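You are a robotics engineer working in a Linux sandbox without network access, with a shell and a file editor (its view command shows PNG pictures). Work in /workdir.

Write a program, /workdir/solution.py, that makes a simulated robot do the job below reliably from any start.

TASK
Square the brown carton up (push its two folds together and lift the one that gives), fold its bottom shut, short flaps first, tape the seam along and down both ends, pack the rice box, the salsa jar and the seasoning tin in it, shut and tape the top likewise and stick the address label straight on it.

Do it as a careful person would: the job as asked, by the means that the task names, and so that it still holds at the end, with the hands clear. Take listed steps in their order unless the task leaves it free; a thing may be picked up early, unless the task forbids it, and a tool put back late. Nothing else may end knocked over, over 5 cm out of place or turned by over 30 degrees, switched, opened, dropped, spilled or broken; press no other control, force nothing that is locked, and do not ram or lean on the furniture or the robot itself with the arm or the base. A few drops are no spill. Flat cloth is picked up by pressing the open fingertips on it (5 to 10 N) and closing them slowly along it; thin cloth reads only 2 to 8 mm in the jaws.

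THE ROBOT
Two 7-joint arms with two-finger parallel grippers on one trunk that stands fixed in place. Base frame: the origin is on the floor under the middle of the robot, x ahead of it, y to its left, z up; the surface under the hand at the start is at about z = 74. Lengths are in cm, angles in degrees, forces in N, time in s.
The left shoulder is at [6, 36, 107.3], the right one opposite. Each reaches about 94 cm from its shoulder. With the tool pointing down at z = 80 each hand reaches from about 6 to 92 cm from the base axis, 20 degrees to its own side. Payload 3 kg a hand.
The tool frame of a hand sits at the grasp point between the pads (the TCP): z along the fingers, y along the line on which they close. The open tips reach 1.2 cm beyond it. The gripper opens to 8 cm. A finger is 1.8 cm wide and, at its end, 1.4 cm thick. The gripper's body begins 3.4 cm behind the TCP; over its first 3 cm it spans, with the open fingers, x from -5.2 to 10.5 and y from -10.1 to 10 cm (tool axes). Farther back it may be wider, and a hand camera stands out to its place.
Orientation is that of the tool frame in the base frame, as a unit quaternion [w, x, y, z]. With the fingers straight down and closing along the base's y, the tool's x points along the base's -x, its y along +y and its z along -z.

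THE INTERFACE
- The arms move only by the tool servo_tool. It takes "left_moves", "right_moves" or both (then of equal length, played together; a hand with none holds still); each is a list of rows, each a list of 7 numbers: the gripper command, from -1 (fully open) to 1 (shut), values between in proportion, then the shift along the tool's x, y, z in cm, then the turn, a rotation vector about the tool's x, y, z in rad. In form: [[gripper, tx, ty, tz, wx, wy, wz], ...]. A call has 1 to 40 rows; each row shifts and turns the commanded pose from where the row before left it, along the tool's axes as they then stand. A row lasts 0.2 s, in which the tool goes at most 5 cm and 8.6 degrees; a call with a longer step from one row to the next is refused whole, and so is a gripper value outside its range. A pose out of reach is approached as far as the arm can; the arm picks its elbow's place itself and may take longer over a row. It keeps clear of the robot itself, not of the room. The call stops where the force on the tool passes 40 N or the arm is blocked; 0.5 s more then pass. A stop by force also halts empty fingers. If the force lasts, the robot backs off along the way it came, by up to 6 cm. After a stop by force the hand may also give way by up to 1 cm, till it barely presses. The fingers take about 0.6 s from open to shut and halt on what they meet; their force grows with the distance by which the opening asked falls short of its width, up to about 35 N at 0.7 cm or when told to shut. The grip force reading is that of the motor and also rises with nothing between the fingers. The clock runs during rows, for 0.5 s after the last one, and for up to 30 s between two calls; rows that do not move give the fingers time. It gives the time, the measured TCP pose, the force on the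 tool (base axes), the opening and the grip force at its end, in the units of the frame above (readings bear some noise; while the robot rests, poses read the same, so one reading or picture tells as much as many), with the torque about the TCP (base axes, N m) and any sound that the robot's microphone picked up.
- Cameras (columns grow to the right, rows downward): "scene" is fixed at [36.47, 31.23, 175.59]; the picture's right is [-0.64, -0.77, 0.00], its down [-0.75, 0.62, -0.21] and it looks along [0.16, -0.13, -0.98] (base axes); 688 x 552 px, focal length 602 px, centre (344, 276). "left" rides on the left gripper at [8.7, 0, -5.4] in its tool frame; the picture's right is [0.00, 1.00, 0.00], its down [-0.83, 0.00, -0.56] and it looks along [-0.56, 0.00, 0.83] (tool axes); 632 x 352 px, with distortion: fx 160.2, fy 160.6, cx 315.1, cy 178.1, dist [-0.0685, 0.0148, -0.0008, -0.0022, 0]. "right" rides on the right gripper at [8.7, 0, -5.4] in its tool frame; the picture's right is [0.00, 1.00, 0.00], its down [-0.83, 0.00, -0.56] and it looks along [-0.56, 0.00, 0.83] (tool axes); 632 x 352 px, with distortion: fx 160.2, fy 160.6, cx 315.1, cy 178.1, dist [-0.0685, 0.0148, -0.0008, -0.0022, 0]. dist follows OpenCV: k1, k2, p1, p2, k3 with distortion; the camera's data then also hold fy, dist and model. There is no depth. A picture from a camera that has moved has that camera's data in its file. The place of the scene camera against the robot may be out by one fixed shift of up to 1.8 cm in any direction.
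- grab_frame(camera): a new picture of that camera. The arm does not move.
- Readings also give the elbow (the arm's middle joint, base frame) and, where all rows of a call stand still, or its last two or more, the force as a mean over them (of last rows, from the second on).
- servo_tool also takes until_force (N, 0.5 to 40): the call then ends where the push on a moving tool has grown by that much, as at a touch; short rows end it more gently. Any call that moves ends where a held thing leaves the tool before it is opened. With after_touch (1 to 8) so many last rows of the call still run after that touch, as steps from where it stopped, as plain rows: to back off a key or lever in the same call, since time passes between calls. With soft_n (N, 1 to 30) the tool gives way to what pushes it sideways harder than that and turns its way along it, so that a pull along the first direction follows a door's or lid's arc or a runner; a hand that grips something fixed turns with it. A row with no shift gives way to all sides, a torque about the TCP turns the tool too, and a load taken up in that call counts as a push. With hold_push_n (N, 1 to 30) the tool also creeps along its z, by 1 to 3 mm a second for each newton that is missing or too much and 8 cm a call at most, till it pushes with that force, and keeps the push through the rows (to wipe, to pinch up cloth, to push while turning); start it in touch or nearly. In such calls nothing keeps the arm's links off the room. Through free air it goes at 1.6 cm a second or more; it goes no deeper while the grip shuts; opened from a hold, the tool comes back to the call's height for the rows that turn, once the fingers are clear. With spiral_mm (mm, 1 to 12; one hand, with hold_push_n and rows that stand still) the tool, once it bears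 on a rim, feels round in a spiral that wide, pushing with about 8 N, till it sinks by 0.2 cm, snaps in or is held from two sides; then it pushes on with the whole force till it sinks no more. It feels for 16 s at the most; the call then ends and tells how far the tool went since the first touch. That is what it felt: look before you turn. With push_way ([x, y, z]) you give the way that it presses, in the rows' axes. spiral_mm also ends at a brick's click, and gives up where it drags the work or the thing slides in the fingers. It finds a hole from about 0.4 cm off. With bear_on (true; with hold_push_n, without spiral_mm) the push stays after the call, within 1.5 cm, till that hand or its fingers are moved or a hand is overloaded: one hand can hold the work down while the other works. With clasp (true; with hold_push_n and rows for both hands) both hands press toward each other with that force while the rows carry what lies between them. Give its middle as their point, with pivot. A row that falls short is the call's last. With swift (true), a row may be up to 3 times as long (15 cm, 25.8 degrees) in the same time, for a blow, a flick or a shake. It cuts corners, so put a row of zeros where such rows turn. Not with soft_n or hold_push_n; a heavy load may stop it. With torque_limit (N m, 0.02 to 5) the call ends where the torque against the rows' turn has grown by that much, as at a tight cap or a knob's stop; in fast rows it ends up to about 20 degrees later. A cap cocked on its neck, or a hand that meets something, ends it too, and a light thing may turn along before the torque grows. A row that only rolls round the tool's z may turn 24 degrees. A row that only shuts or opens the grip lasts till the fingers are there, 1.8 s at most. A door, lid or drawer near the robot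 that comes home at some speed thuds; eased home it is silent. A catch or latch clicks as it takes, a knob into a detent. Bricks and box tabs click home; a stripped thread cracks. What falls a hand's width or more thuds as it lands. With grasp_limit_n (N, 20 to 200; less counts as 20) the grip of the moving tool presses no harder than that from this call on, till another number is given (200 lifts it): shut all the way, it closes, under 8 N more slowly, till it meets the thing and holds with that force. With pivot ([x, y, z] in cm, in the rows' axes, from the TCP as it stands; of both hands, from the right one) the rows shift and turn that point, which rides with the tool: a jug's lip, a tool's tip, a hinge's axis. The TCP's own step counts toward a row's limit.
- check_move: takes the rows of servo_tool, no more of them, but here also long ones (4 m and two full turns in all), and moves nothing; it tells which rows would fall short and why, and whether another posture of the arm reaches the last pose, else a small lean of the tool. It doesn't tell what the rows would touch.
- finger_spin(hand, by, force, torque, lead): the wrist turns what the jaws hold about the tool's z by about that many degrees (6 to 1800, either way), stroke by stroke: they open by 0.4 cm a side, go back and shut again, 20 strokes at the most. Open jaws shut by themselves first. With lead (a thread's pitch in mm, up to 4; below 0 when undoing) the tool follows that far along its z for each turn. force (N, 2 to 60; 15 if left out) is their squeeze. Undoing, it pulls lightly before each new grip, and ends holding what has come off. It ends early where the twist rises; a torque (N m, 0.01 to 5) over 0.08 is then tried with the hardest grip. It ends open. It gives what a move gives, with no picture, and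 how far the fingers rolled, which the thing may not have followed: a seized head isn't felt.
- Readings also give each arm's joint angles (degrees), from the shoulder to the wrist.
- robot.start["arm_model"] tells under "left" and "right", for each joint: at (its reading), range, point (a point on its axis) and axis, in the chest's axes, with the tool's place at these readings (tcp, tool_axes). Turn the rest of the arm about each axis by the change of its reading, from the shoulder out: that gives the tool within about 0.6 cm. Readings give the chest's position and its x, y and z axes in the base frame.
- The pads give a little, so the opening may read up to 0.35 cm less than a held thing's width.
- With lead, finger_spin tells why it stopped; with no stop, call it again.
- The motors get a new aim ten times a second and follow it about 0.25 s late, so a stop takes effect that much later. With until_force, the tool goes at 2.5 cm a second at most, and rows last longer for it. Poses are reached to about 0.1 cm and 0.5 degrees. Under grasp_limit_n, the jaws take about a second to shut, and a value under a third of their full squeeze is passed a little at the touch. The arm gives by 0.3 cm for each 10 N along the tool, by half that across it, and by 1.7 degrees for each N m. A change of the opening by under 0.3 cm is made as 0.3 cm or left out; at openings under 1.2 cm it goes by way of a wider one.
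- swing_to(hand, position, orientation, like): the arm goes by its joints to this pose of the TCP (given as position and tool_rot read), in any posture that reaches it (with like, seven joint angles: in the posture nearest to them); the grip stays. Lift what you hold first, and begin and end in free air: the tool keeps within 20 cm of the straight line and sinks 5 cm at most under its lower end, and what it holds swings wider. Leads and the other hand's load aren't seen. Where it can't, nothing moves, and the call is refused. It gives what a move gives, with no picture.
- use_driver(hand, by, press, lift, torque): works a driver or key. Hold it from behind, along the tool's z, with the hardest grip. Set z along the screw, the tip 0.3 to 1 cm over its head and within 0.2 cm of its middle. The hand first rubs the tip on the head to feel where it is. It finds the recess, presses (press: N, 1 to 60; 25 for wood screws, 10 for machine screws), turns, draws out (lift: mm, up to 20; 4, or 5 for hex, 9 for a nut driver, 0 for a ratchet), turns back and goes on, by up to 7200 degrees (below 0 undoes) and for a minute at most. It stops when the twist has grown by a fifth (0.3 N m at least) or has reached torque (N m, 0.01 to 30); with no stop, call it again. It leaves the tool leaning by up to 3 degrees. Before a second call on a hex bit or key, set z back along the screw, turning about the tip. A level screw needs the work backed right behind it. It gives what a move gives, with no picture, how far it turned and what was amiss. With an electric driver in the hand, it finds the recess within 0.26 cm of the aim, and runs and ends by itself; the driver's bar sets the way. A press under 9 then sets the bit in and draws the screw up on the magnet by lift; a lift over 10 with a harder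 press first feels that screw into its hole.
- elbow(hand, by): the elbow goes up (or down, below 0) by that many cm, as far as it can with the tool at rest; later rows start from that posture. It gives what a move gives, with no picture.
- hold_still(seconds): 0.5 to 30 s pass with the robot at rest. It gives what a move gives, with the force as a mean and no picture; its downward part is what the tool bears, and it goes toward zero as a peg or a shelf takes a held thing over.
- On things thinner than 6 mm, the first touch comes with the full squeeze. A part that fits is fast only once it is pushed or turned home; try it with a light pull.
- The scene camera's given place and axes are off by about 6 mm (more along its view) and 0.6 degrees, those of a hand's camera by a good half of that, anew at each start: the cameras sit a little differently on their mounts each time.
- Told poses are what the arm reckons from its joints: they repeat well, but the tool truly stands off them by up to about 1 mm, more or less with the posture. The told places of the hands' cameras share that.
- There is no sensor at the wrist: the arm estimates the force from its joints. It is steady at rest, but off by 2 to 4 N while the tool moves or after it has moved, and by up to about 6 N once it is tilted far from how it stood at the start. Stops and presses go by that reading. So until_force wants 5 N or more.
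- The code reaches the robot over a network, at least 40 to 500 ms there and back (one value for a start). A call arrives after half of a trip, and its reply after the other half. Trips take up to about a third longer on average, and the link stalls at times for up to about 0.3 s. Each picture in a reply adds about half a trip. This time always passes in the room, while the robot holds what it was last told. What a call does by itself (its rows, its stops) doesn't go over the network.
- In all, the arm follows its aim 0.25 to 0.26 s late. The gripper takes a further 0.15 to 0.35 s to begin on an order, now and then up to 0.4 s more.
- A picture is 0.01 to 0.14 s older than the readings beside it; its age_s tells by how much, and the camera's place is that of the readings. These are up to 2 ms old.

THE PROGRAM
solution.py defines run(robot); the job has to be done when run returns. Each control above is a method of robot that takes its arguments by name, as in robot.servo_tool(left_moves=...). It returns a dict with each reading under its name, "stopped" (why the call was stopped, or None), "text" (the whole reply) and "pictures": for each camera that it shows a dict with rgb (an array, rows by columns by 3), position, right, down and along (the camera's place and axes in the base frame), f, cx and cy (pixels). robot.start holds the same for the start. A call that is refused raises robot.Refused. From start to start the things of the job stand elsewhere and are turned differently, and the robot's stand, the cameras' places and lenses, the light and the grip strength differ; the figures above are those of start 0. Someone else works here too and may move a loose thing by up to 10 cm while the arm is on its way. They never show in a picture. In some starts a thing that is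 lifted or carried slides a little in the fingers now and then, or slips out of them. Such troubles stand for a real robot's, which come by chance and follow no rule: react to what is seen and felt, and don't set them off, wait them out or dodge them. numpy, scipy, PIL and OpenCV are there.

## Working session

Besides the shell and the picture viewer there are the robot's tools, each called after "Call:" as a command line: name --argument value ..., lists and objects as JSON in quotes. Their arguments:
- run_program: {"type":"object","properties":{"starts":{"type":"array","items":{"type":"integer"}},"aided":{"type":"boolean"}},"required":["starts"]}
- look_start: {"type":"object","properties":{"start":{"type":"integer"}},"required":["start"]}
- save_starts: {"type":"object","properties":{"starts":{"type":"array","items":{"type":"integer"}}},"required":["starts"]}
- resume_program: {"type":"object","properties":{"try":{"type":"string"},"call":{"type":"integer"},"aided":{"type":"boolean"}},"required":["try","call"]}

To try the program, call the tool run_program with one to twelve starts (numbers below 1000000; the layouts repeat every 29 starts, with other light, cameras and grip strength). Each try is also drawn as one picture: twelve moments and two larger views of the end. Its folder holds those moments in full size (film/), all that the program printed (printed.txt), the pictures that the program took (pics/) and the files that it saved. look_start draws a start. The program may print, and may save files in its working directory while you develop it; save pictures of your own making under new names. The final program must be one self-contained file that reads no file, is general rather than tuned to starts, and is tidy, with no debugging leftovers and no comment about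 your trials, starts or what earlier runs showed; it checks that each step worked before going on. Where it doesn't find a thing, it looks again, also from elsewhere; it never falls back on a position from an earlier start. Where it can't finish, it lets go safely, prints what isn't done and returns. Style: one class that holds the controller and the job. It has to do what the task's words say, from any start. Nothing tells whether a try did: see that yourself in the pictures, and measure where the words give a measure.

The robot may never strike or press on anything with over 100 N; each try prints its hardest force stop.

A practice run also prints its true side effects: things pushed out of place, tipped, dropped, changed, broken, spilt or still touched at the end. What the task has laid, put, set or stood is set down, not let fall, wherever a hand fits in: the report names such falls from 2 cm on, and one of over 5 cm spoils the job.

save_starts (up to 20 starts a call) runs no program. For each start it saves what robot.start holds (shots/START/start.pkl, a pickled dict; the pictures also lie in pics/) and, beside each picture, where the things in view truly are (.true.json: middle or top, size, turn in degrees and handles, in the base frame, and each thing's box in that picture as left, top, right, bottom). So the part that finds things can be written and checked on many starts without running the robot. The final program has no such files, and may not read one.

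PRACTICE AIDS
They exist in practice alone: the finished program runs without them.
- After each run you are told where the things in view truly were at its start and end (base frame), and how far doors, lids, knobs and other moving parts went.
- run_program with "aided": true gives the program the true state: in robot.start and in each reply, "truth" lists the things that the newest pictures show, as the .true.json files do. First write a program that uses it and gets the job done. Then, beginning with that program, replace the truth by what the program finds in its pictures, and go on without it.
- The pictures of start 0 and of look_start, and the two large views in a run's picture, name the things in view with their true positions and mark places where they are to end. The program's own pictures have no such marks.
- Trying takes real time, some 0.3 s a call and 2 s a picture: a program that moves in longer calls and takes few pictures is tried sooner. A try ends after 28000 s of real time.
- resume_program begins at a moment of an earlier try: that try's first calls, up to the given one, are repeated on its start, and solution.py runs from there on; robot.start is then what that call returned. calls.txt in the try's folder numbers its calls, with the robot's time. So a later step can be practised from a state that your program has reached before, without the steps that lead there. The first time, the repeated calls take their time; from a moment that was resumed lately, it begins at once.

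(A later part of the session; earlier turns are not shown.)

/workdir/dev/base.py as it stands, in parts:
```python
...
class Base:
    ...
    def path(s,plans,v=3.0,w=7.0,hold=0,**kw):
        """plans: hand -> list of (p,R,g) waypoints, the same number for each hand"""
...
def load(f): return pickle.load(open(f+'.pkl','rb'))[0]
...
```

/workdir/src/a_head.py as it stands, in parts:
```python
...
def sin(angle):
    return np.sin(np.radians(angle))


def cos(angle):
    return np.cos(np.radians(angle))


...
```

Call:
run_program --starts '[0,3,4,5,6,7,8,9,10,12,14,28]' --aided true

```text
start 0: the program ran to its end; ended at 60 s after 41 calls; force stops 0; side effects: none; picture: runs/044_start0/film.png
truly, at the start (base frame, cm): rice box middle [39.5, 56.7, 77.6], turned 18.0 degrees; brown carton inside top [42.0, 24.0, 82.3], turned -90.0 degrees; salsa jar middle [36.0, -9.8, 77.5], turned -90.0 degrees; seasoning tin middle [43.1, 47.5, 77.7], turned 86.0 degrees; address label middle [57.0, 53.0, 81.5], turned -90.0 degrees; brown carton back top flap middle [55.6, 8.0, 75.1], turned to 0.0 degrees (shut 90.0, open 0.0); brown carton back wall middle [46.5, 8.0, 75.1], turned to 178.0 degrees (shut 90.0, open 0.0); brown carton back bottom flap middle [37.4, 8.0, 75.1], turned to 0.0 degrees (shut 90.0, open 0.0); red tape gun middle [50.4, -18.1, 76.9], turned 10.0 degrees; label feeder middle [59.6, 53.0, 77.7], turned -90.0 degrees; brown carton front top flap middle [55.6, 24.0, 74.2], turned to 0.0 degrees (shut 90.0, open 0.0); brown carton left top flap middle [55.2, 27.5, 74.8], turned to 0.0 degrees (shut 90.0, open 0.0); brown carton left bottom flap middle [37.7, 27.5, 74.8], turned to 0.0 degrees (shut 90.0, open 0.0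); brown carton left wall middle [46.5, 27.5, 74.8], turned to 2.0 degrees (shut 90.0, open 0.0); brown carton front bottom flap middle [37.4, 24.0, 74.2], turned to 0.0 degrees (shut 90.0, open 0.0); leaflet middle [87.9, 16.0, 87.3], turned -90.0 degrees
truly, at the end (base frame, cm): brown carton middle [46.5, 24.0, 74.2], turned -90.0 degrees; rice box middle [39.5, 56.7, 77.6], turned 18.0 degrees; brown carton inside top [42.0, 24.0, 82.3], turned -90.0 degrees; salsa jar middle [36.0, -9.8, 77.5], turned -90.0 degrees; seasoning tin middle [43.1, 47.5, 77.7], turned 86.0 degrees; address label middle [57.0, 53.0, 81.5], turned -90.0 degrees
truly, parts that move: brown carton back top flap turns from 90 (shut) to 0 (open) degrees: 0 at the start, 0 to 0 on the way, 0 at the end; brown carton back wall turns from 90 (shut) to 0 (open) degrees: 178 at the start, 178 to 178 on the way, 178 at the end; brown carton back bottom flap turns from 90 (shut) to 0 (open) degrees: 0 at the start, 0 to 0 on the way, 0 at the end; brown carton front top flap turns from 90 (shut) to 0 (open) degrees: 0 at the start, 0 to 0 on the way, 0 at the end; brown carton left top flap turns from 90 (shut) to 0 (open) degrees: 0 at the start, 0 to 0 on the way, 0 at the end; brown carton left bottom flap turns from 90 (shut) to 0 (open) degrees: 0 at the start, 0 to 0 on the way, 0 at the end; brown carton left wall turns from 90 (shut) to 0 (open) degrees: 2 at the start, 2 to 2 on the way, 2 at the end; brown carton front bottom flap turns from 90 (shut) to 0 (open) degrees: 0 at the start, 0 to 0 on the way, 0 at the end
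real 51.51443028450012

start 3: the program ran to its end; ended at 59 s after 41 calls; force stops 0; side effects: none; picture: runs/044_start3/film.png
truly, at the start (base frame, cm): brown carton middle [71.5, 24.0, 74.2], turned -90.0 degrees; rice box middle [68.6, 59.7, 77.6], turned 41.0 degrees; brown carton inside top [67.0, 24.0, 82.3], turned -90.0 degrees; salsa jar middle [61.0, -9.8, 77.5], turned -90.0 degrees; seasoning tin middle [59.7, 42.1, 77.7], turned -154.0 degrees; address label middle [82.0, 53.0, 81.5], turned -90.0 degrees; tortilla warmer middle [13.5, 73.5, 77.0], turned 0.0 degrees; brown carton back bottom flap middle [62.4, 8.0, 75.1], turned to 0.0 degrees (shut 90.0, open 0.0); brown carton right bottom flap middle [62.8, 4.5, 74.5], turned to -0.0 degrees (shut 90.0, open 0.0); brown carton back wall middle [71.5, 8.0, 75.1], turned to 178.0 degrees (shut 90.0, open 0.0); handle holder middle [16.5, 91.0, 74.9], turned 0.0 degrees; brown carton back top flap middle [80.6, 8.0, 75.1], turned to 0.0 degrees (shut 90.0, open 0.0); brown carton front bottom flap middle [62.4, 24.0, 74.2], turned to 0.0 degrees (shut 90.0, open 0.0); warming stone middle [5.0, 93.5, 74.9], turned 90.0 degrees; red tape gun middle [75.4, -18.1, 76.9], turned 10.0 degrees; brown carton left bottom flap middle [62.8, 27.5, 74.8], turned to 0.0 degrees (shut 90.0, open 0.0)
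truly, at the end (base frame, cm): brown carton middle [71.5, 24.0, 74.2], turned -90.0 degrees; rice box middle [68.6, 59.7, 77.6], turned 41.0 degrees; brown carton inside top [67.0, 24.0, 82.3], turned -90.0 degrees; salsa jar middle [61.0, -9.8, 77.5], turned -90.0 degrees; seasoning tin middle [59.7, 42.1, 77.7], turned -154.0 degrees; address label middle [82.0, 53.0, 81.5], turned -90.0 degrees
truly, parts that move: brown carton back bottom flap turns from 90 (shut) to 0 (open) degrees: 0 at the start, 0 to 0 on the way, 0 at the end; brown carton right bottom flap turns from 90 (shut) to 0 (open) degrees: -0 at the start, -0 to -0 on the way, -0 at the end; brown carton back wall turns from 90 (shut) to 0 (open) degrees: 178 at the start, 178 to 178 on the way, 178 at the end; brown carton back top flap turns from 90 (shut) to 0 (open) degrees: 0 at the start, 0 to 0 on the way, 0 at the end; brown carton front bottom flap turns from 90 (shut) to 0 (open) degrees: 0 at the start, 0 to 0 on the way, 0 at the end; brown carton left bottom flap turns from 90 (shut) to 0 (open) degrees: 0 at the start, 0 to 0 on the way, 0 at the end; brown carton left wall turns from 90 (shut) to 0 (open) degrees: 2 at the start, 2 to 2 on the way, 2 at the end; brown carton left top flap turns from 90 (shut) to 0 (open) degrees: 0 at the start, 0 to 0 on the way, 0 at the end
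real 49.72045087814331

start 4: the program ran to its end; ended at 48 s after 41 calls; force stops 0; side effects: none; picture: runs/044_start4/film.png
truly, at the start (base frame, cm): rice box middle [50.9, 49.7, 77.6], turned 53.0 degrees; brown carton inside top [48.2, 9.3, 82.3], turned -10.0 degrees; salsa jar middle [46.5, -7.9, 77.5], turned -104.0 degrees; seasoning tin middle [47.1, 34.1, 77.7], turned -30.0 degrees; address label middle [66.6, 43.4, 81.5], turned -64.0 degrees; brown carton back bottom flap middle [63.2, 2.0, 75.1], turned to 0.0 degrees (shut 90.0, open 0.0); brown carton back wall middle [64.7, 11.0, 75.1], turned to 178.0 degrees (shut 90.0, open 0.0); brown carton front bottom flap middle [47.4, 4.7, 74.2], turned to 0.0 degrees (shut 90.0, open 0.0); brown carton back top flap middle [66.2, 20.0, 75.1], turned to 0.0 degrees (shut 90.0, open 0.0); brown carton left bottom flap middle [44.0, 5.6, 74.8], turned to 0.0 degrees (shut 90.0, open 0.0); leaflet middle [92.8, 9.0, 87.3], turned -88.0 degrees; brown carton left wall middle [45.5, 14.2, 74.8], turned to 2.0 degrees (shut 90.0, open 0.0); red tape gun middle [56.2, -27.2, 76.9], turned -3.0 degrees; brown carton front top flap middle [50.5, 22.7, 74.2], turned to 0.0 degrees (shut 90.0, open 0.0); brown carton left top flap middle [46.9, 22.9, 74.8], turned to 0.0 degrees (shut 90.0, open 0.0); label feeder middle [68.9, 44.6, 77.7], turned -64.0 degrees
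truly, at the end (base frame, cm): brown carton middle [48.9, 13.7, 74.2], turned -10.0 degrees; rice box middle [50.9, 49.7, 77.6], turned 53.0 degrees; brown carton inside top [48.2, 9.3, 82.3], turned -10.0 degrees; salsa jar middle [46.5, -7.9, 77.5], turned -104.0 degrees; seasoning tin middle [47.1, 34.1, 77.7], turned -30.0 degrees; address label middle [66.6, 43.4, 81.5], turned -64.0 degrees
truly, parts that move: brown carton back bottom flap turns from 90 (shut) to 0 (open) degrees: 0 at the start, 0 to 0 on the way, 0 at the end; brown carton back wall turns from 90 (shut) to 0 (open) degrees: 178 at the start, 178 to 178 on the way, 178 at the end; brown carton front bottom flap turns from 90 (shut) to 0 (open) degrees: 0 at the start, 0 to 0 on the way, 0 at the end; brown carton back top flap turns from 90 (shut) to 0 (open) degrees: 0 at the start, 0 to 0 on the way, 0 at the end; brown carton left bottom flap turns from 90 (shut) to 0 (open) degrees: 0 at the start, 0 to 0 on the way, 0 at the end; brown carton left wall turns from 90 (shut) to 0 (open) degrees: 2 at the start, 2 to 2 on the way, 2 at the end; brown carton front top flap turns from 90 (shut) to 0 (open) degrees: 0 at the start, 0 to 0 on the way, 0 at the end; brown carton left top flap turns from 90 (shut) to 0 (open) degrees: 0 at the start, 0 to 0 on the way, 0 at the end
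real 39.54388785362244

start 5: the program ran to its end; ended at 55 s after 41 calls; force stops 0; side effects: none; picture: runs/044_start5/film.png
truly, at the start (base frame, cm): rice box middle [50.6, 33.9, 77.6], turned 177.0 degrees; brown carton inside top [52.0, 19.0, 82.3], turned -90.0 degrees; salsa jar middle [46.0, -14.8, 77.5], turned -90.0 degrees; seasoning tin middle [59.0, 56.3, 77.7], turned -115.0 degrees; address label middle [67.0, 48.0, 81.5], turned -90.0 degrees; brown carton back wall middle [56.5, 3.0, 75.1], turned to 178.0 degrees (shut 90.0, open 0.0); brown carton back top flap middle [65.6, 3.0, 75.1], turned to 0.0 degrees (shut 90.0, open 0.0); brown carton back bottom flap middle [47.4, 3.0, 75.1], turned to 0.0 degrees (shut 90.0, open 0.0); brown carton front top flap middle [65.6, 19.0, 74.2], turned to 0.0 degrees (shut 90.0, open 0.0); brown carton left wall middle [56.5, 22.5, 74.8], turned to 2.0 degrees (shut 90.0, open 0.0); brown carton left top flap middle [65.2, 22.5, 74.8], turned to 0.0 degrees (shut 90.0, open 0.0); brown carton front bottom flap middle [47.4, 19.0, 74.2], turned to 0.0 degrees (shut 90.0, open 0.0); brown carton left bottom flap middle [47.8, 22.5, 74.8], turned to 0.0 degrees (shut 90.0, open 0.0); red tape gun middle [60.4, -23.1, 76.9], turned 10.0 degrees; label feeder middle [69.6, 48.0, 77.7], turned -90.0 degrees; leaflet middle [97.9, 11.0, 87.3], turned -90.0 degrees
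truly, at the end (base frame, cm): brown carton middle [56.5, 19.0, 74.2], turned -90.0 degrees; rice box middle [50.6, 33.9, 77.6], turned 177.0 degrees; brown carton inside top [52.0, 19.0, 82.3], turned -90.0 degrees; salsa jar middle [46.0, -14.8, 77.5], turned -90.0 degrees; seasoning tin middle [59.0, 56.3, 77.7], turned -115.0 degrees; address label middle [67.0, 48.0, 81.5], turned -90.0 degrees
truly, parts that move: brown carton back wall turns from 90 (shut) to 0 (open) degrees: 178 at the start, 178 to 178 on the way, 178 at the end; brown carton back top flap turns from 90 (shut) to 0 (open) degrees: 0 at the start, 0 to 0 on the way, 0 at the end; brown carton back bottom flap turns from 90 (shut) to 0 (open) degrees: 0 at the start, 0 to 0 on the way, 0 at the end; brown carton front top flap turns from 90 (shut) to 0 (open) degrees: 0 at the start, 0 to 0 on the way, 0 at the end; brown carton left wall turns from 90 (shut) to 0 (open) degrees: 2 at the start, 2 to 2 on the way, 2 at the end; brown carton left top flap turns from 90 (shut) to 0 (open) degrees: 0 at the start, 0 to 0 on the way, 0 at the end; brown carton front bottom flap turns from 90 (shut) to 0 (open) degrees: 0 at the start, 0 to 0 on the way, 0 at the end; brown carton left bottom flap turns from 90 (shut) to 0 (open) degrees: 0 at the start, 0 to 0 on the way, 0 at the end
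real 48.35604453086853

start 6: the program ran to its end; ended at 51 s after 41 calls; force stops 0; side effects: none; picture: runs/044_start6/film.png
truly, at the start (base frame, cm): brown carton middle [52.8, 17.9, 74.2], turned -11.0 degrees; rice box middle [53.7, 42.7, 77.6], turned 86.0 degrees; brown carton inside top [51.9, 13.5, 82.3], turned -11.0 degrees; salsa jar middle [46.1, -12.8, 77.5], turned 97.0 degrees; seasoning tin middle [44.2, 38.9, 77.7], turned -83.0 degrees; address label middle [76.4, 46.3, 81.5], turned -74.0 degrees; brown carton back bottom flap middle [66.6, 5.8, 75.1], turned to 0.0 degrees (shut 90.0, open 0.0); brown carton back wall middle [68.4, 14.7, 75.1], turned to 178.0 degrees (shut 90.0, open 0.0); red tape gun middle [68.1, -21.1, 76.9], turned 2.0 degrees; leaflet middle [89.7, 12.1, 87.3], turned -103.0 degrees; brown carton front bottom flap middle [50.9, 9.0, 74.2], turned to 0.0 degrees (shut 90.0, open 0.0); brown carton left bottom flap middle [47.6, 10.0, 74.8], turned to 0.0 degrees (shut 90.0, open 0.0); brown carton left top flap middle [51.1, 27.2, 74.8], turned to 0.0 degrees (shut 90.0, open 0.0); brown carton back top flap middle [70.3, 23.7, 75.1], turned to 0.0 degrees (shut 90.0, open 0.0); brown carton left wall middle [49.3, 18.6, 74.8], turned to 2.0 degrees (shut 90.0, open 0.0); brown carton front top flap middle [54.6, 26.9, 74.2], turned to 0.0 degrees (shut 90.0, open 0.0)
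truly, at the end (base frame, cm): brown carton middle [52.8, 17.9, 74.2], turned -11.0 degrees; rice box middle [53.7, 42.7, 77.6], turned 86.0 degrees; brown carton inside top [51.9, 13.5, 82.3], turned -11.0 degrees; salsa jar middle [46.1, -12.8, 77.5], turned 97.0 degrees; seasoning tin middle [44.2, 38.9, 77.7], turned -83.0 degrees; address label middle [76.4, 46.3, 81.5], turned -74.0 degrees
truly, parts that move: brown carton back bottom flap turns from 90 (shut) to 0 (open) degrees: 0 at the start, 0 to 0 on the way, 0 at the end; brown carton back wall turns from 90 (shut) to 0 (open) degrees: 178 at the start, 178 to 178 on the way, 178 at the end; brown carton front bottom flap turns from 90 (shut) to 0 (open) degrees: 0 at the start, 0 to 0 on the way, 0 at the end; brown carton left bottom flap turns from 90 (shut) to 0 (open) degrees: 0 at the start, 0 to 0 on the way, 0 at the end; brown carton left top flap turns from 90 (shut) to 0 (open) degrees: 0 at the start, 0 to 0 on the way, 0 at the end; brown carton back top flap turns from 90 (shut) to 0 (open) degrees: 0 at the start, 0 to 0 on the way, 0 at the end; brown carton left wall turns from 90 (shut) to 0 (open) degrees: 2 at the start, 2 to 2 on the way, 2 at the end; brown carton front top flap turns from 90 (shut) to 0 (open) degrees: 0 at the start, 0 to 0 on the way, 0 at the end
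real 48.38838601112366

start 7: the program ran to its end; ended at 58 s after 41 calls; force stops 0; side effects: none; picture: runs/044_start7/film.png
truly, at the start (base frame, cm): rice box middle [68.1, 54.5, 77.6], turned 81.0 degrees; brown carton inside top [62.0, 19.0, 82.3], turned -90.0 degrees; salsa jar middle [56.0, -14.8, 77.5], turned -90.0 degrees; seasoning tin middle [56.6, 44.3, 77.7], turned -105.0 degrees; address label middle [77.0, 48.0, 81.5], turned -90.0 degrees; brown carton back bottom flap middle [57.4, 3.0, 75.1], turned to 0.0 degrees (shut 90.0, open 0.0); brown carton back wall middle [66.5, 3.0, 75.1], turned to 178.0 degrees (shut 90.0, open 0.0); brown carton front bottom flap middle [57.4, 19.0, 74.2], turned to 0.0 degrees (shut 90.0, open 0.0); brown carton left bottom flap middle [57.8, 22.5, 74.8], turned to 0.0 degrees (shut 90.0, open 0.0)
truly, at the end (base frame, cm): brown carton middle [66.5, 19.0, 74.2], turned -90.0 degrees; rice box middle [68.1, 54.5, 77.6], turned 81.0 degrees; brown carton inside top [62.0, 19.0, 82.3], turned -90.0 degrees; salsa jar middle [56.0, -14.8, 77.5], turned -90.0 degrees; seasoning tin middle [56.6, 44.3, 77.7], turned -105.0 degrees; address label middle [77.0, 48.0, 81.5], turned -90.0 degrees
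truly, parts that move: brown carton back bottom flap turns from 90 (shut) to 0 (open) degrees: 0 at the start, 0 to 0 on the way, 0 at the end; brown carton back wall turns from 90 (shut) to 0 (open) degrees: 178 at the start, 178 to 178 on the way, 178 at the end; brown carton front bottom flap turns from 90 (shut) to 0 (open) degrees: 0 at the start, 0 to 0 on the way, 0 at the end; brown carton left bottom flap turns from 90 (shut) to 0 (open) degrees: 0 at the start, 0 to 0 on the way, 0 at the end; brown carton left wall turns from 90 (shut) to 0 (open) degrees: 2 at the start, 2 to 2 on the way, 2 at the end; brown carton back top flap turns from 90 (shut) to 0 (open) degrees: 0 at the start, 0 to 0 on the way, 0 at the end; brown carton left top flap turns from 90 (shut) to 0 (open) degrees: 0 at the start, 0 to 0 on the way, 0 at the end; brown carton front top flap turns from 90 (shut) to 0 (open) degrees: 0 at the start, 0 to 0 on the way, 0 at the end
real 50.79711079597473

start 8: the program ran to its end; ended at 68 s after 41 calls; force stops 0; side effects: none; picture: runs/044_start8/film.png
truly, at the start (base frame, cm): brown carton middle [42.3, 20.3, 74.2], turned -90.0 degrees; rice box middle [41.4, 48.6, 77.6], turned 5.0 degrees; brown carton inside top [37.9, 20.3, 82.3], turned -90.0 degrees; salsa jar middle [33.6, -11.2, 77.5], turned -99.0 degrees; seasoning tin middle [45.8, 39.8, 77.7], turned -180.0 degrees; address label middle [56.9, 45.0, 81.5], turned -72.0 degrees; brown carton back top flap middle [51.6, 4.4, 75.1], turned to 0.0 degrees (shut 90.0, open 0.0); brown carton back wall middle [42.4, 4.3, 75.1], turned to 178.0 degrees (shut 90.0, open 0.0); brown carton back bottom flap middle [33.3, 4.3, 75.1], turned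 to 0.0 degrees (shut 90.0, open 0.0); brown carton front top flap middle [51.4, 20.4, 74.2], turned to 0.0 degrees (shut 90.0, open 0.0); brown carton left top flap middle [51.0, 23.9, 74.8], turned to 0.0 degrees (shut 90.0, open 0.0); brown carton left wall middle [42.3, 23.8, 74.8], turned to 2.0 degrees (shut 90.0, open 0.0); red tape gun middle [52.3, -13.8, 76.9], turned 8.0 degrees; brown carton front bottom flap middle [33.2, 20.2, 74.2], turned to 0.0 degrees (shut 90.0, open 0.0); brown carton left bottom flap middle [33.5, 23.8, 74.8], turned to 0.0 degrees (shut 90.0, open 0.0); leaflet middle [80.6, 9.5, 87.3], turned -88.0 degrees
truly, at the end (base frame, cm): brown carton middle [42.3, 20.3, 74.2], turned -90.0 degrees; rice box middle [41.4, 48.6, 77.6], turned 5.0 degrees; brown carton inside top [37.9, 20.3, 82.3], turned -90.0 degrees; salsa jar middle [33.6, -11.2, 77.5], turned -99.0 degrees; seasoning tin middle [45.8, 39.8, 77.7], turned -180.0 degrees; address label middle [56.9, 45.0, 81.5], turned -72.0 degrees
truly, parts that move: brown carton back top flap turns from 90 (shut) to 0 (open) degrees: 0 at the start, 0 to 0 on the way, 0 at the end; brown carton back wall turns from 90 (shut) to 0 (open) degrees: 178 at the start, 178 to 178 on the way, 178 at the end; brown carton back bottom flap turns from 90 (shut) to 0 (open) degrees: 0 at the start, 0 to 0 on the way, 0 at the end; brown carton front top flap turns from 90 (shut) to 0 (open) degrees: 0 at the start, 0 to 0 on the way, 0 at the end; brown carton left top flap turns from 90 (shut) to 0 (open) degrees: 0 at the start, 0 to 0 on the way, 0 at the end; brown carton left wall turns from 90 (shut) to 0 (open) degrees: 2 at the start, 2 to 2 on the way, 2 at the end; brown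 carton front bottom flap turns from 90 (shut) to 0 (open) degrees: 0 at the start, 0 to 0 on the way, 0 at the end; brown carton left bottom flap turns from 90 (shut) to 0 (open) degrees: 0 at the start, 0 to 0 on the way, 0 at the end
real 59.723408460617065

start 9: the program ran to its end; ended at 63 s after 41 calls; force stops 0; side effects: none; picture: runs/044_start9/film.png
truly, at the start (base frame, cm): brown carton middle [46.9, 19.6, 74.2], turned -96.0 degrees; rice box middle [46.5, 50.6, 77.6], turned -14.0 degrees; brown carton inside top [42.5, 20.1, 82.3], turned -96.0 degrees; salsa jar middle [36.3, -13.8, 77.5], turned -67.0 degrees; seasoning tin middle [50.5, 38.5, 77.7], turned 91.0 degrees; address label middle [63.8, 37.6, 81.5], turned -102.0 degrees; brown carton back top flap middle [54.2, 2.8, 75.1], turned to 0.0 degrees (shut 90.0, open 0.0); brown carton right top flap middle [53.5, -0.7, 74.5], turned to -0.0 degrees (shut 90.0, open 0.0); leaflet middle [87.0, 6.8, 87.3], turned -93.0 degrees; brown carton left bottom flap middle [38.6, 24.1, 74.8], turned to 0.0 degrees (shut 90.0, open 0.0); brown carton back wall middle [45.2, 3.8, 75.1], turned to 178.0 degrees (shut 90.0, open 0.0); brown carton front top flap middle [56.0, 18.7, 74.2], turned to 0.0 degrees (shut 90.0, open 0.0); brown carton right wall middle [44.8, 0.2, 74.5], turned to 2.0 degrees (shut 90.0, open 0.0); brown carton left top flap middle [56.0, 22.2, 74.8], turned to 0.0 degrees (shut 90.0, open 0.0); brown carton left wall middle [47.3, 23.1, 74.8], turned to 2.0 degrees (shut 90.0, open 0.0); label feeder middle [66.4, 37.1, 77.7], turned -102.0 degrees
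truly, at the end (base frame, cm): brown carton middle [46.9, 19.6, 74.2], turned -96.0 degrees; rice box middle [46.5, 50.6, 77.6], turned -14.0 degrees; brown carton inside top [42.5, 20.1, 82.3], turned -96.0 degrees; salsa jar middle [36.3, -13.8, 77.5], turned -67.0 degrees; seasoning tin middle [50.5, 38.5, 77.7], turned 91.0 degrees; address label middle [63.8, 37.6, 81.5], turned -102.0 degrees
truly, parts that move: brown carton back top flap turns from 90 (shut) to 0 (open) degrees: 0 at the start, 0 to 0 on the way, 0 at the end; brown carton right top flap turns from 90 (shut) to 0 (open) degrees: -0 at the start, -0 to -0 on the way, -0 at the end; brown carton left bottom flap turns from 90 (shut) to 0 (open) degrees: 0 at the start, 0 to 0 on the way, 0 at the end; brown carton back wall turns from 90 (shut) to 0 (open) degrees: 178 at the start, 178 to 178 on the way, 178 at the end; brown carton front top flap turns from 90 (shut) to 0 (open) degrees: 0 at the start, 0 to 0 on the way, 0 at the end; brown carton right wall turns from 90 (shut) to 0 (open) degrees: 2 at the start, 2 to 2 on the way, 2 at the end; brown carton left top flap turns from 90 (shut) to 0 (open) degrees: 0 at the start, 0 to 0 on the way, 0 at the end; brown carton left wall turns from 90 (shut) to 0 (open) degrees: 2 at the start, 2 to 2 on the way, 2 at the end
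real 48.49284815788269

start 10: the program ran to its end; ended at 57 s after 41 calls; force stops 0; side effects: none; picture: runs/044_start10/film.png
truly, at the start (base frame, cm): brown carton middle [44.2, 28.1, 74.2], turned -97.0 degrees; rice box middle [52.1, 49.4, 77.6], turned 105.0 degrees; brown carton inside top [39.8, 28.6, 82.3], turned -97.0 degrees; salsa jar middle [34.5, -4.3, 77.5], turned -113.0 degrees; seasoning tin middle [42.8, 56.9, 77.7], turned 124.0 degrees; address label middle [57.2, 57.5, 81.5], turned -61.0 degrees; label feeder middle [59.5, 58.7, 77.7], turned -61.0 degrees; brown carton back top flap middle [51.4, 11.1, 75.1], turned to 0.0 degrees (shut 90.0, open 0.0); brown carton back wall middle [42.4, 12.2, 75.1], turned to 178.0 degrees (shut 90.0, open 0.0); brown carton back bottom flap middle [33.3, 13.3, 75.1], turned to 0.0 degrees (shut 90.0, open 0.0); brown carton left wall middle [44.7, 31.6, 74.8], turned to 2.0 degrees (shut 90.0, open 0.0); brown carton left bottom flap middle [36.0, 32.6, 74.8], turned to 0.0 degrees (shut 90.0, open 0.0); red tape gun middle [57.5, -10.6, 76.9], turned -9.0 degrees; brown carton left top flap middle [53.3, 30.5, 74.8], turned to 0.0 degrees (shut 90.0, open 0.0); brown carton front top flap middle [53.3, 27.0, 74.2], turned to 0.0 degrees (shut 90.0, open 0.0); brown carton front bottom flap middle [35.2, 29.1, 74.2], turned to 0.0 degrees (shut 90.0, open 0.0)
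truly, at the end (base frame, cm): brown carton middle [44.2, 28.1, 74.2], turned -97.0 degrees; rice box middle [52.1, 49.4, 77.6], turned 105.0 degrees; brown carton inside top [39.8, 28.6, 82.3], turned -97.0 degrees; salsa jar middle [34.5, -4.3, 77.5], turned -113.0 degrees; seasoning tin middle [42.8, 56.9, 77.7], turned 124.0 degrees; address label middle [57.2, 57.5, 81.5], turned -61.0 degrees; brown carton left bottom flap middle [36.0, 32.6, 74.8], turned to 0.0 degrees (shut 90.0, open 0.0)
truly, parts that move: brown carton back top flap turns from 90 (shut) to 0 (open) degrees: 0 at the start, 0 to 0 on the way, 0 at the end; brown carton back wall turns from 90 (shut) to 0 (open) degrees: 178 at the start, 178 to 178 on the way, 178 at the end; brown carton back bottom flap turns from 90 (shut) to 0 (open) degrees: 0 at the start, 0 to 0 on the way, 0 at the end; brown carton left wall turns from 90 (shut) to 0 (open) degrees: 2 at the start, 2 to 2 on the way, 2 at the end; brown carton left bottom flap turns from 90 (shut) to 0 (open) degrees: 0 at the start, 0 to 0 on the way, 0 at the end; brown carton left top flap turns from 90 (shut) to 0 (open) degrees: 0 at the start, 0 to 0 on the way, 0 at the end; brown carton front top flap turns from 90 (shut) to 0 (open) degrees: 0 at the start, 0 to 0 on the way, 0 at the end; brown carton front bottom flap turns from 90 (shut) to 0 (open) degrees: 0 at the start, 0 to 0 on the way, 0 at the end
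real 50.36341571807861

start 12: the program ran to its end; ended at 51 s after 41 calls; force stops 0; side effects: none; picture: runs/044_start12/film.png
truly, at the start (base frame, cm): brown carton middle [56.2, 22.8, 74.2], turned 6.0 degrees; rice box middle [62.1, 49.7, 77.6], turned -79.0 degrees; brown carton inside top [56.7, 18.3, 82.3], turned 6.0 degrees; salsa jar middle [44.8, -1.5, 77.5], turned -58.0 degrees; seasoning tin middle [46.1, 49.0, 77.7], turned 99.0 degrees; address label middle [75.8, 44.9, 81.5], turned -81.0 degrees; brown carton left bottom flap middle [53.6, 13.7, 74.8], turned to 0.0 degrees (shut 90.0, open 0.0); brown carton left top flap middle [51.8, 31.1, 74.8], turned to 0.0 degrees (shut 90.0, open 0.0); brown carton front top flap middle [55.2, 31.9, 74.2], turned to 0.0 degrees (shut 90.0, open 0.0); brown carton front bottom flap middle [57.1, 13.7, 74.2], turned to 0.0 degrees (shut 90.0, open 0.0); brown carton left wall middle [52.7, 22.4, 74.8], turned to 2.0 degrees (shut 90.0, open 0.0); brown carton back top flap middle [71.1, 33.5, 75.1], turned to 0.0 degrees (shut 90.0, open 0.0); label feeder middle [78.4, 45.3, 77.7], turned -81.0 degrees
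truly, at the end (base frame, cm): brown carton middle [56.2, 22.8, 74.2], turned 6.0 degrees; rice box middle [62.1, 49.7, 77.6], turned -79.0 degrees; brown carton inside top [56.7, 18.3, 82.3], turned 6.0 degrees; salsa jar middle [44.8, -1.5, 77.5], turned -58.0 degrees; seasoning tin middle [46.1, 49.0, 77.7], turned 99.0 degrees; address label middle [75.8, 44.9, 81.5], turned -81.0 degrees
truly, parts that move: brown carton left bottom flap turns from 90 (shut) to 0 (open) degrees: 0 at the start, 0 to 0 on the way, 0 at the end; brown carton left top flap turns from 90 (shut) to 0 (open) degrees: 0 at the start, 0 to 0 on the way, 0 at the end; brown carton front top flap turns from 90 (shut) to 0 (open) degrees: 0 at the start, 0 to 0 on the way, 0 at the end; brown carton front bottom flap turns from 90 (shut) to 0 (open) degrees: 0 at the start, 0 to 0 on the way, 0 at the end; brown carton left wall turns from 90 (shut) to 0 (open) degrees: 2 at the start, 2 to 2 on the way, 2 at the end; brown carton back top flap turns from 90 (shut) to 0 (open) degrees: 0 at the start, 0 to 0 on the way, 0 at the end; brown carton back bottom flap turns from 90 (shut) to 0 (open) degrees: 0 at the start, 0 to 0 on the way, 0 at the end; brown carton right bottom flap turns from 90 (shut) to 0 (open) degrees: -0 at the start, -0 to -0 on the way, -0 at the end
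real 47.94464421272278

start 14: the program ran to its end; ended at 51 s after 41 calls; force stops 0; side effects: none; picture: runs/044_start14/film.png
truly, at the start (base frame, cm): brown carton middle [45.4, 18.1, 74.2], turned -96.0 degrees; rice box middle [54.0, 36.1, 77.6], turned -1.0 degrees; brown carton inside top [41.0, 18.5, 82.3], turned -96.0 degrees; salsa jar middle [31.2, -13.9, 77.5], turned -68.0 degrees; seasoning tin middle [41.7, 38.9, 77.7], turned 170.0 degrees; address label middle [51.0, 50.1, 81.5], turned -72.0 degrees; label feeder middle [53.5, 50.9, 77.7], turned -72.0 degrees; brown carton back wall middle [43.8, 2.2, 75.1], turned to 178.0 degrees (shut 90.0, open 0.0); brown carton back bottom flap middle [34.7, 3.1, 75.1], turned to 0.0 degrees (shut 90.0, open 0.0); brown carton back top flap middle [52.9, 1.3, 75.1], turned to 0.0 degrees (shut 90.0, open 0.0); brown carton front bottom flap middle [36.3, 19.0, 74.2], turned to 0.0 degrees (shut 90.0, open 0.0); brown carton left wall middle [45.8, 21.6, 74.8], turned to 2.0 degrees (shut 90.0, open 0.0); brown carton left bottom flap middle [37.1, 22.5, 74.8], turned to 0.0 degrees (shut 90.0, open 0.0); brown carton front top flap middle [54.5, 17.2, 74.2], turned to 0.0 degrees (shut 90.0, open 0.0); brown carton left top flap middle [54.5, 20.7, 74.8], turned to 0.0 degrees (shut 90.0, open 0.0); leaflet middle [73.9, 15.0, 87.3], turned -91.0 degrees
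truly, at the end (base frame, cm): brown carton middle [45.4, 18.1, 74.2], turned -96.0 degrees; rice box middle [54.0, 36.1, 77.6], turned -1.0 degrees; brown carton inside top [41.0, 18.5, 82.3], turned -96.0 degrees; salsa jar middle [31.2, -13.9, 77.5], turned -68.0 degrees; seasoning tin middle [41.7, 38.9, 77.7], turned 170.0 degrees; address label middle [51.0, 50.1, 81.5], turned -72.0 degrees; label feeder middle [53.5, 50.9, 77.7], turned -72.0 degrees
truly, parts that move: brown carton back wall turns from 90 (shut) to 0 (open) degrees: 178 at the start, 178 to 178 on the way, 178 at the end; brown carton back bottom flap turns from 90 (shut) to 0 (open) degrees: 0 at the start, 0 to 0 on the way, 0 at the end; brown carton back top flap turns from 90 (shut) to 0 (open) degrees: 0 at the start, 0 to 0 on the way, 0 at the end; brown carton front bottom flap turns from 90 (shut) to 0 (open) degrees: 0 at the start, 0 to 0 on the way, 0 at the end; brown carton left wall turns from 90 (shut) to 0 (open) degrees: 2 at the start, 2 to 2 on the way, 2 at the end; brown carton left bottom flap turns from 90 (shut) to 0 (open) degrees: 0 at the start, 0 to 0 on the way, 0 at the end; brown carton front top flap turns from 90 (shut) to 0 (open) degrees: 0 at the start, 0 to 0 on the way, 0 at the end; brown carton left top flap turns from 90 (shut) to 0 (open) degrees: 0 at the start, 0 to 0 on the way, 0 at the end
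real 41.29033851623535

start 28: the program ran to its end; ended at 52 s after 41 calls; force stops 0; side effects: none; picture: runs/044_start28/film.png
truly, at the start (base frame, cm): brown carton middle [51.5, 24.0, 74.2], turned -90.0 degrees; rice box middle [50.7, 58.5, 77.6], turned -49.0 degrees; brown carton inside top [47.0, 24.0, 82.3], turned -90.0 degrees; salsa jar middle [41.0, -9.8, 77.5], turned -90.0 degrees; seasoning tin middle [65.2, 42.9, 77.7], turned -22.0 degrees; address label middle [62.0, 53.0, 81.5], turned -90.0 degrees; brown carton back wall middle [51.5, 8.0, 75.1], turned to 178.0 degrees (shut 90.0, open 0.0); brown carton back bottom flap middle [42.4, 8.0, 75.1], turned to 0.0 degrees (shut 90.0, open 0.0); brown carton back top flap middle [60.6, 8.0, 75.1], turned to 0.0 degrees (shut 90.0, open 0.0); brown carton front bottom flap middle [42.4, 24.0, 74.2], turned to 0.0 degrees (shut 90.0, open 0.0); brown carton left wall middle [51.5, 27.5, 74.8], turned to 2.0 degrees (shut 90.0, open 0.0); brown carton left bottom flap middle [42.7, 27.5, 74.8], turned to 0.0 degrees (shut 90.0, open 0.0); label feeder middle [64.6, 53.0, 77.7], turned -90.0 degrees; brown carton front top flap middle [60.6, 24.0, 74.2], turned to 0.0 degrees (shut 90.0, open 0.0); brown carton left top flap middle [60.2, 27.5, 74.8], turned to 0.0 degrees (shut 90.0, open 0.0); red tape gun middle [55.4, -18.1, 76.9], turned 10.0 degrees
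truly, at the end (base frame, cm): brown carton middle [51.5, 24.0, 74.2], turned -90.0 degrees; rice box middle [50.7, 58.5, 77.6], turned -49.0 degrees; brown carton inside top [47.0, 24.0, 82.3], turned -90.0 degrees; salsa jar middle [41.0, -9.8, 77.5], turned -90.0 degrees; seasoning tin middle [65.2, 42.9, 77.7], turned -22.0 degrees; address label middle [62.0, 53.0, 81.5], turned -90.0 degrees
truly, parts that move: brown carton back wall turns from 90 (shut) to 0 (open) degrees: 178 at the start, 178 to 178 on the way, 178 at the end; brown carton back bottom flap turns from 90 (shut) to 0 (open) degrees: 0 at the start, 0 to 0 on the way, 0 at the end; brown carton back top flap turns from 90 (shut) to 0 (open) degrees: 0 at the start, 0 to 0 on the way, 0 at the end; brown carton front bottom flap turns from 90 (shut) to 0 (open) degrees: 0 at the start, 0 to 0 on the way, 0 at the end; brown carton left wall turns from 90 (shut) to 0 (open) degrees: 2 at the start, 2 to 2 on the way, 2 at the end; brown carton left bottom flap turns from 90 (shut) to 0 (open) degrees: 0 at the start, 0 to 0 on the way, 0 at the end; brown carton front top flap turns from 90 (shut) to 0 (open) degrees: 0 at the start, 0 to 0 on the way, 0 at the end; brown carton left top flap turns from 90 (shut) to 0 (open) degrees: 0 at the start, 0 to 0 on the way, 0 at the end
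real 41.49527668952942
```

```bash
cd /workdir
cat > dev/data.py <<'E'
import pickle,glob,re,numpy as np
np.set_printoptions(precision=2, suppress=True, linewidth=170)
def logs(pat='04[34]'):
    out={}
    for f in sorted(glob.glob(f'/workdir/runs/{pat}_start*/log.pkl')):
        out[int(re.search(r'start(\d+)',f).group(1))]=pickle.load(open(f,'rb'))
    return dict(sorted(out.items()))
NAMES={'rice':'rice box','jar':'salsa jar','tin':'seasoning tin','gun':'red tape gun','label':'address label','feeder':'label feeder','leaflet':'leaflet'}
def truth(L):
    T={}
    for e in L:
        for t in e['truth'] or []: T[t['name']]=t
    P={}
    for k,n in NAMES.items():
        if n in T: P[k]=np.array([*T[n]['centre'][:2],T[n]['yaw']+(90 if k in('label','feeder','leaflet') else 0)])
    if 'brown carton' in T:
        t=T['brown carton']; a=np.radians(t['yaw']); P['flat']=np.array([t['centre'][0]+8*np.cos(a),t['centre'][1]+8*np.sin(a),t['yaw']+90])
    return P
if __name__=='__main__':
    for s,L in logs().items():
        P=truth(L); print(s,{k:v.round(0).astype(int).tolist() for k,v in P.items() if k in('flat','leaflet','gun')},[k for k in NAMES if k not in P])
E
python dev/data.py
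python - <<'E'
import sys; sys.path.insert(0,'dev')
from data import *
import cv2
D=logs(); ims=[cv2.resize([e for e in L if e['tag']=='S'][0]['pic']['rgb'][:,:,::-1],None,fx=.68,fy=.68,interpolation=cv2.INTER_AREA) for L in D.values()]
for im,s in zip(ims,D): cv2.putText(im,str(s),(3,16),0,.6,(0,255,255),2)
cv2.imwrite('/tmp/m.png',np.vstack([np.hstack(ims[i:i+4]) for i in range(0,16,4)]))
E
```

```text
0 {'gun': [50, -18, 10], 'flat': [46, 16, 0]} ['leaflet']
1 {'gun': [54, -11, 21], 'leaflet': [83, 20, -3], 'flat': [50, 20, 80]} []
2 {'gun': [83, -23, 10], 'leaflet': [99, 10, 4], 'flat': [68, 11, 10]} []
3 {'gun': [75, -18, 10], 'flat': [72, 16, 0]} ['leaflet']
4 {'gun': [56, -27, -3], 'leaflet': [93, 9, 2], 'flat': [57, 12, 80]} []
5 {'gun': [60, -23, 10], 'flat': [56, 11, 0]} ['leaflet']
6 {'gun': [68, -21, 2], 'leaflet': [90, 12, -13], 'flat': [61, 16, 79]} []
7 {'gun': [70, -23, 10], 'flat': [66, 11, 0]} ['leaflet']
8 {'gun': [52, -14, 8], 'leaflet': [81, 10, 2], 'flat': [42, 12, 0]} []
9 {'gun': [58, -19, 15], 'leaflet': [87, 7, -3], 'flat': [46, 12, -6]} []
10 {'gun': [58, -11, -9], 'flat': [43, 20, -7]} ['leaflet']
12 {'gun': [68, -14, 6], 'leaflet': [98, 8, 0], 'flat': [64, 24, 96]} []
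13 {'gun': [65, -18, 1], 'flat': [61, 16, 13]} ['leaflet']
14 {'gun': [53, -25, -13], 'leaflet': [74, 15, -1], 'flat': [45, 10, -6]} []
15 {'gun': [39, -64, -12], 'flat': [62, -29, -26]} ['leaflet']
28 {'gun': [55, -18, 10], 'leaflet': [93, 16, 0], 'flat': [52, 16, 0]} []
```

View /tmp/m.png

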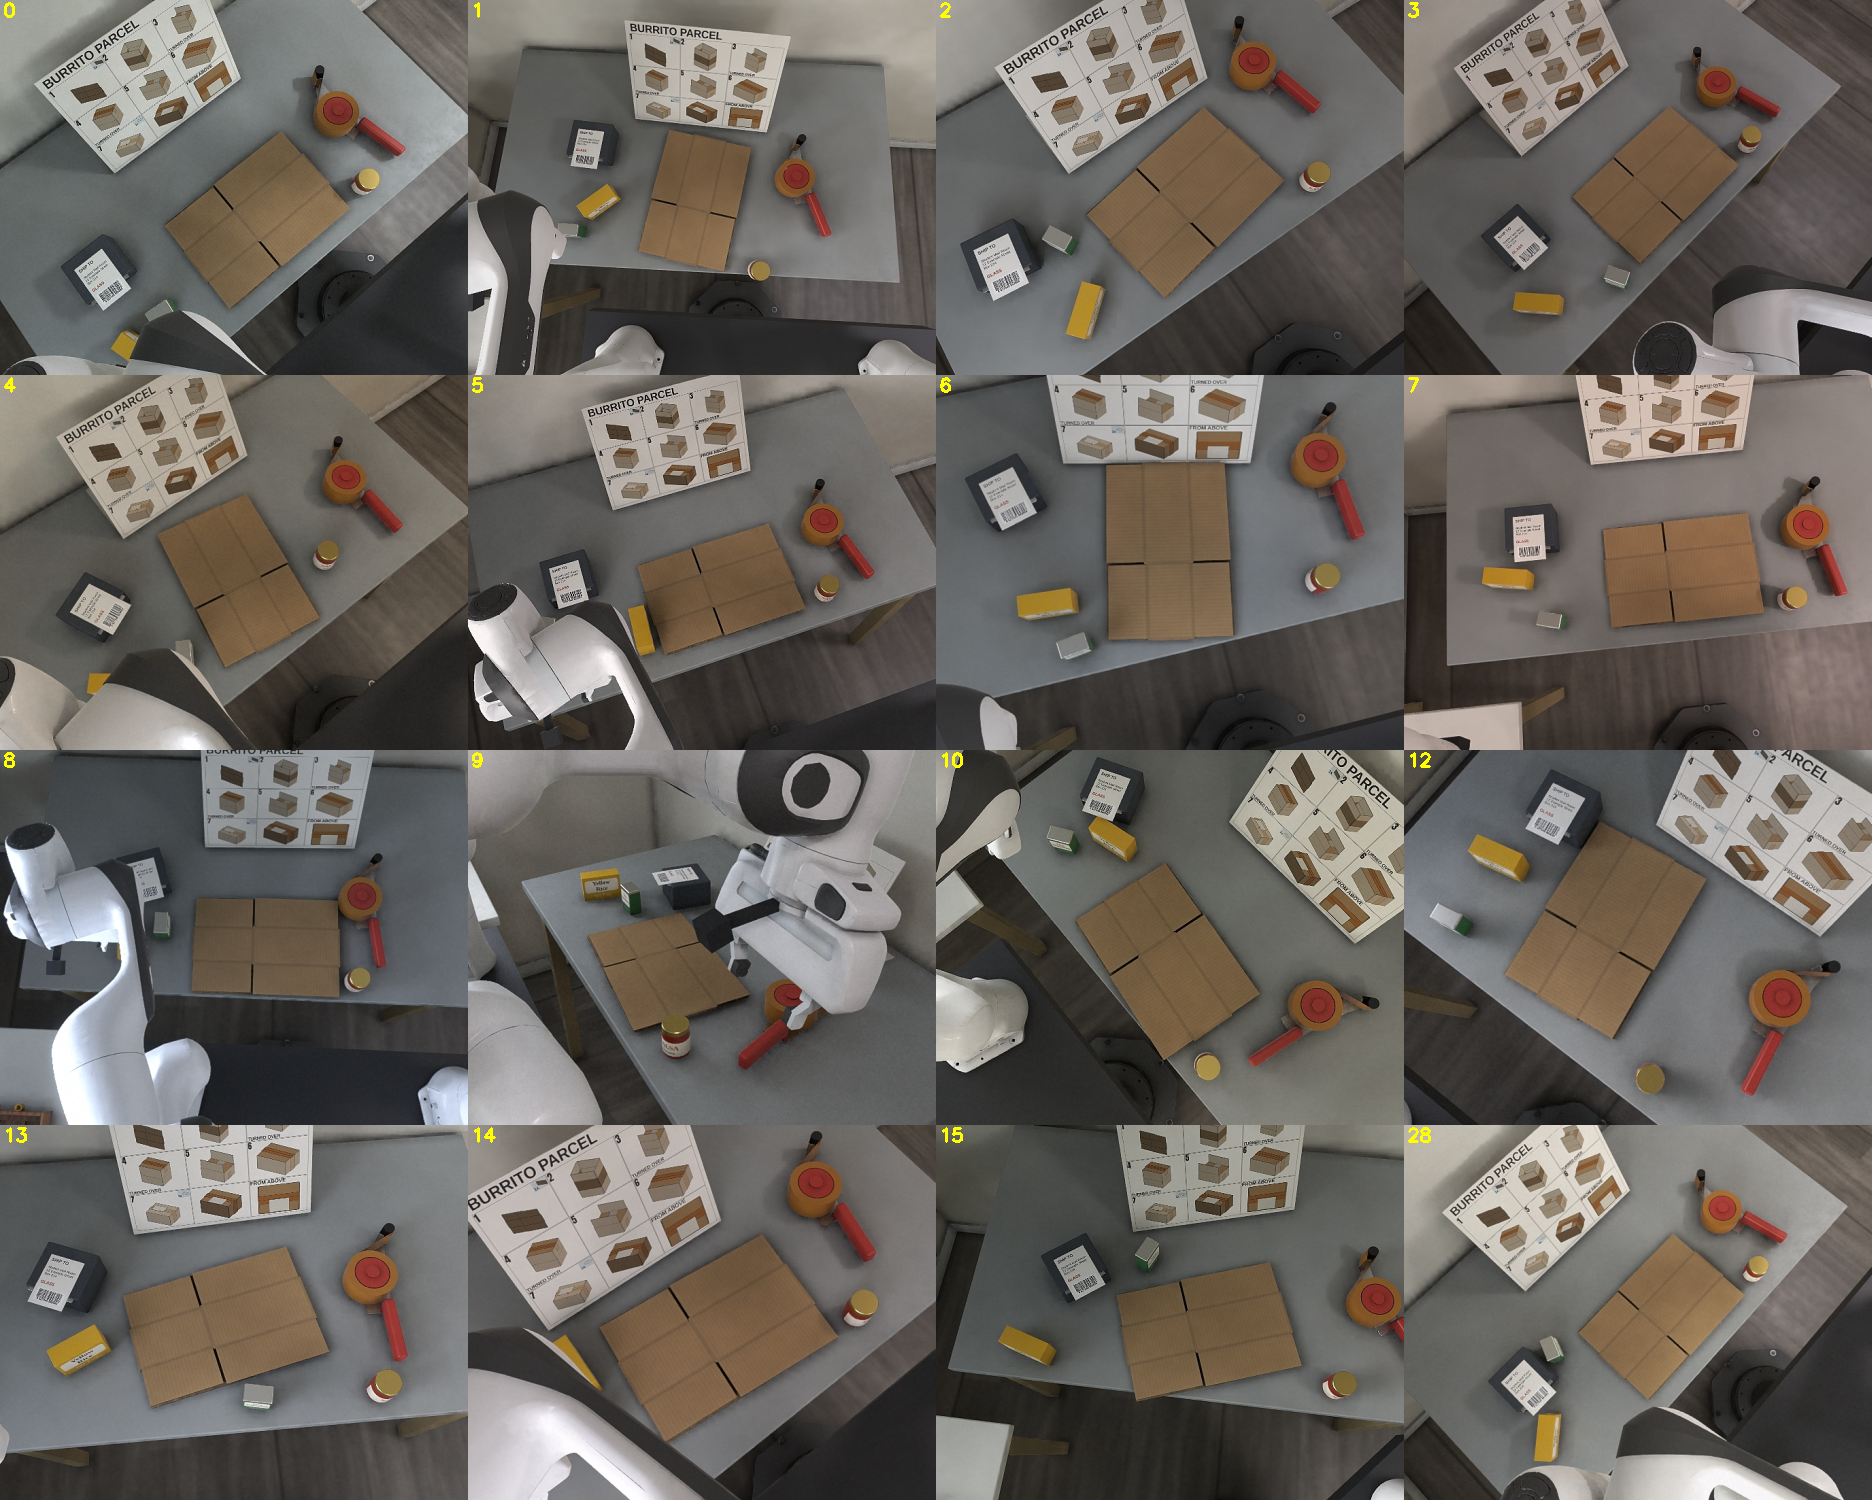

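```bash
cd /workdir; python - <<'E'
import sys; sys.path.insert(0,'dev')
from data import *
import cv2
D=logs('044'); ims=[]
for s in (0,3,6,8,9,12,14,28):
    for e in D[s]:
        if e['tag']=='A':
            im=cv2.resize(e['pic']['rgb'][:,:,::-1],None,fx=.75,fy=.75,interpolation=cv2.INTER_AREA); cv2.putText(im,str(s),(3,16),0,.6,(0,255,255),2); ims.append(im)
cv2.imwrite('/tmp/m.png',np.vstack([np.hstack(ims[i:i+4]) for i in range(0,16,4)]))
E
sed -n '/^def project/,$p' dev/base.py
```

```text
def project(pic,P):
    P=np.asarray(P,float); d=P-pic['position']
    z=d@pic['along']; x=(d@pic['right'])/z; y=(d@pic['down'])/z
    if 'dist' in pic:
        k1,k2,p1,p2,k3=pic['dist']; r2=x*x+y*y; k=1+k1*r2+k2*r2*r2+k3*r2**3
        x,y=x*k+2*p1*x*y+p2*(r2+2*x*x), y*k+p1*(r2+2*y*y)+2*p2*x*y
    return np.stack([pic['cx']+pic['f']*x,pic['cy']+pic.get('fy',pic['f'])*y],-1)
def ray(pic,uv):
    uv=np.asarray(uv,float); x=(uv[...,0]-pic['cx'])/pic['f']; y=(uv[...,1]-pic['cy'])/pic.get('fy',pic['f'])
    if 'dist' in pic:
        k1,k2,p1,p2,k3=pic['dist']; x0,y0=x,y
        for _ in range(30):
            r2=x*x+y*y; k=1+k1*r2+k2*r2*r2+k3*r2**3
            x,y=(x0-2*p1*x*y-p2*(r2+2*x*x))/k,(y0-p1*(r2+2*y*y)-2*p2*x*y)/k
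    return x[...,None]*pic['right']+y[...,None]*pic['down']+pic['along']
def rectify(pic,o,ex,ey,xr,yr,s,grid=1):
    xs=np.arange(xr[0],xr[1],1/s); ys=np.arange(yr[1],yr[0],-1/s)
    P=np.asarray(o)+xs[None,:,None]*np.asarray(ex)+ys[:,None,None]*np.asarray(ey)
    uv=project(pic,P).astype(np.float32)
    im=cv2.remap(pic['rgb'][:,:,::-1].copy(),uv[...,0],uv[...,1],cv2.INTER_CUBIC)
    im=np.clip(im*1.5,0,255).astype(np.uint8)
    if grid:
        for x in np.arange(np.ceil(xr[0]/grid)*grid,xr[1],grid):
            for y in np.arange(np.ceil(yr[0]/grid)*grid,yr[1],grid):
                cv2.circle(im,(int((x-xr[0])*s),int((yr[1]-y)*s)),1,(0,255,0) if (x%5==0 and y%5==0) else (255,255,0),-1)
            if x%(2*grid)==0: cv2.putText(im,'%g'%x,(int((x-xr[0])*s)-4,10),0,0.35,(0,255,255),1)
        for y in np.arange(np.ceil(yr[0]/grid)*grid,yr[1],grid):
            if y%(2*grid)==0: cv2.putText(im,'%g'%y,(0,int((yr[1]-y)*s)+4),0,0.35,(0,255,255),1)
    return im
def load(f): return pickle.load(open(f+'.pkl','rb'))[0]
def carton(b,tag=''):
    tr={t['name']:t for t in b.last.get('truth',[])}
    o=''
    for n,t in sorted(tr.items()):
        if 'carton' in n and 'now' in t:
            k=''.join(w[:2] if i==0 else w[0].upper() for i,w in enumerate(n.split()[2:4])); o+=f" {k}{t['now']:.0f}"
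    t=tr.get('brown carton')
    if t: o+=f" | {t['centre']} y{t['yaw']} t{t['tilt']}"
    print('   ',tag,o)
Base.carton=carton
```

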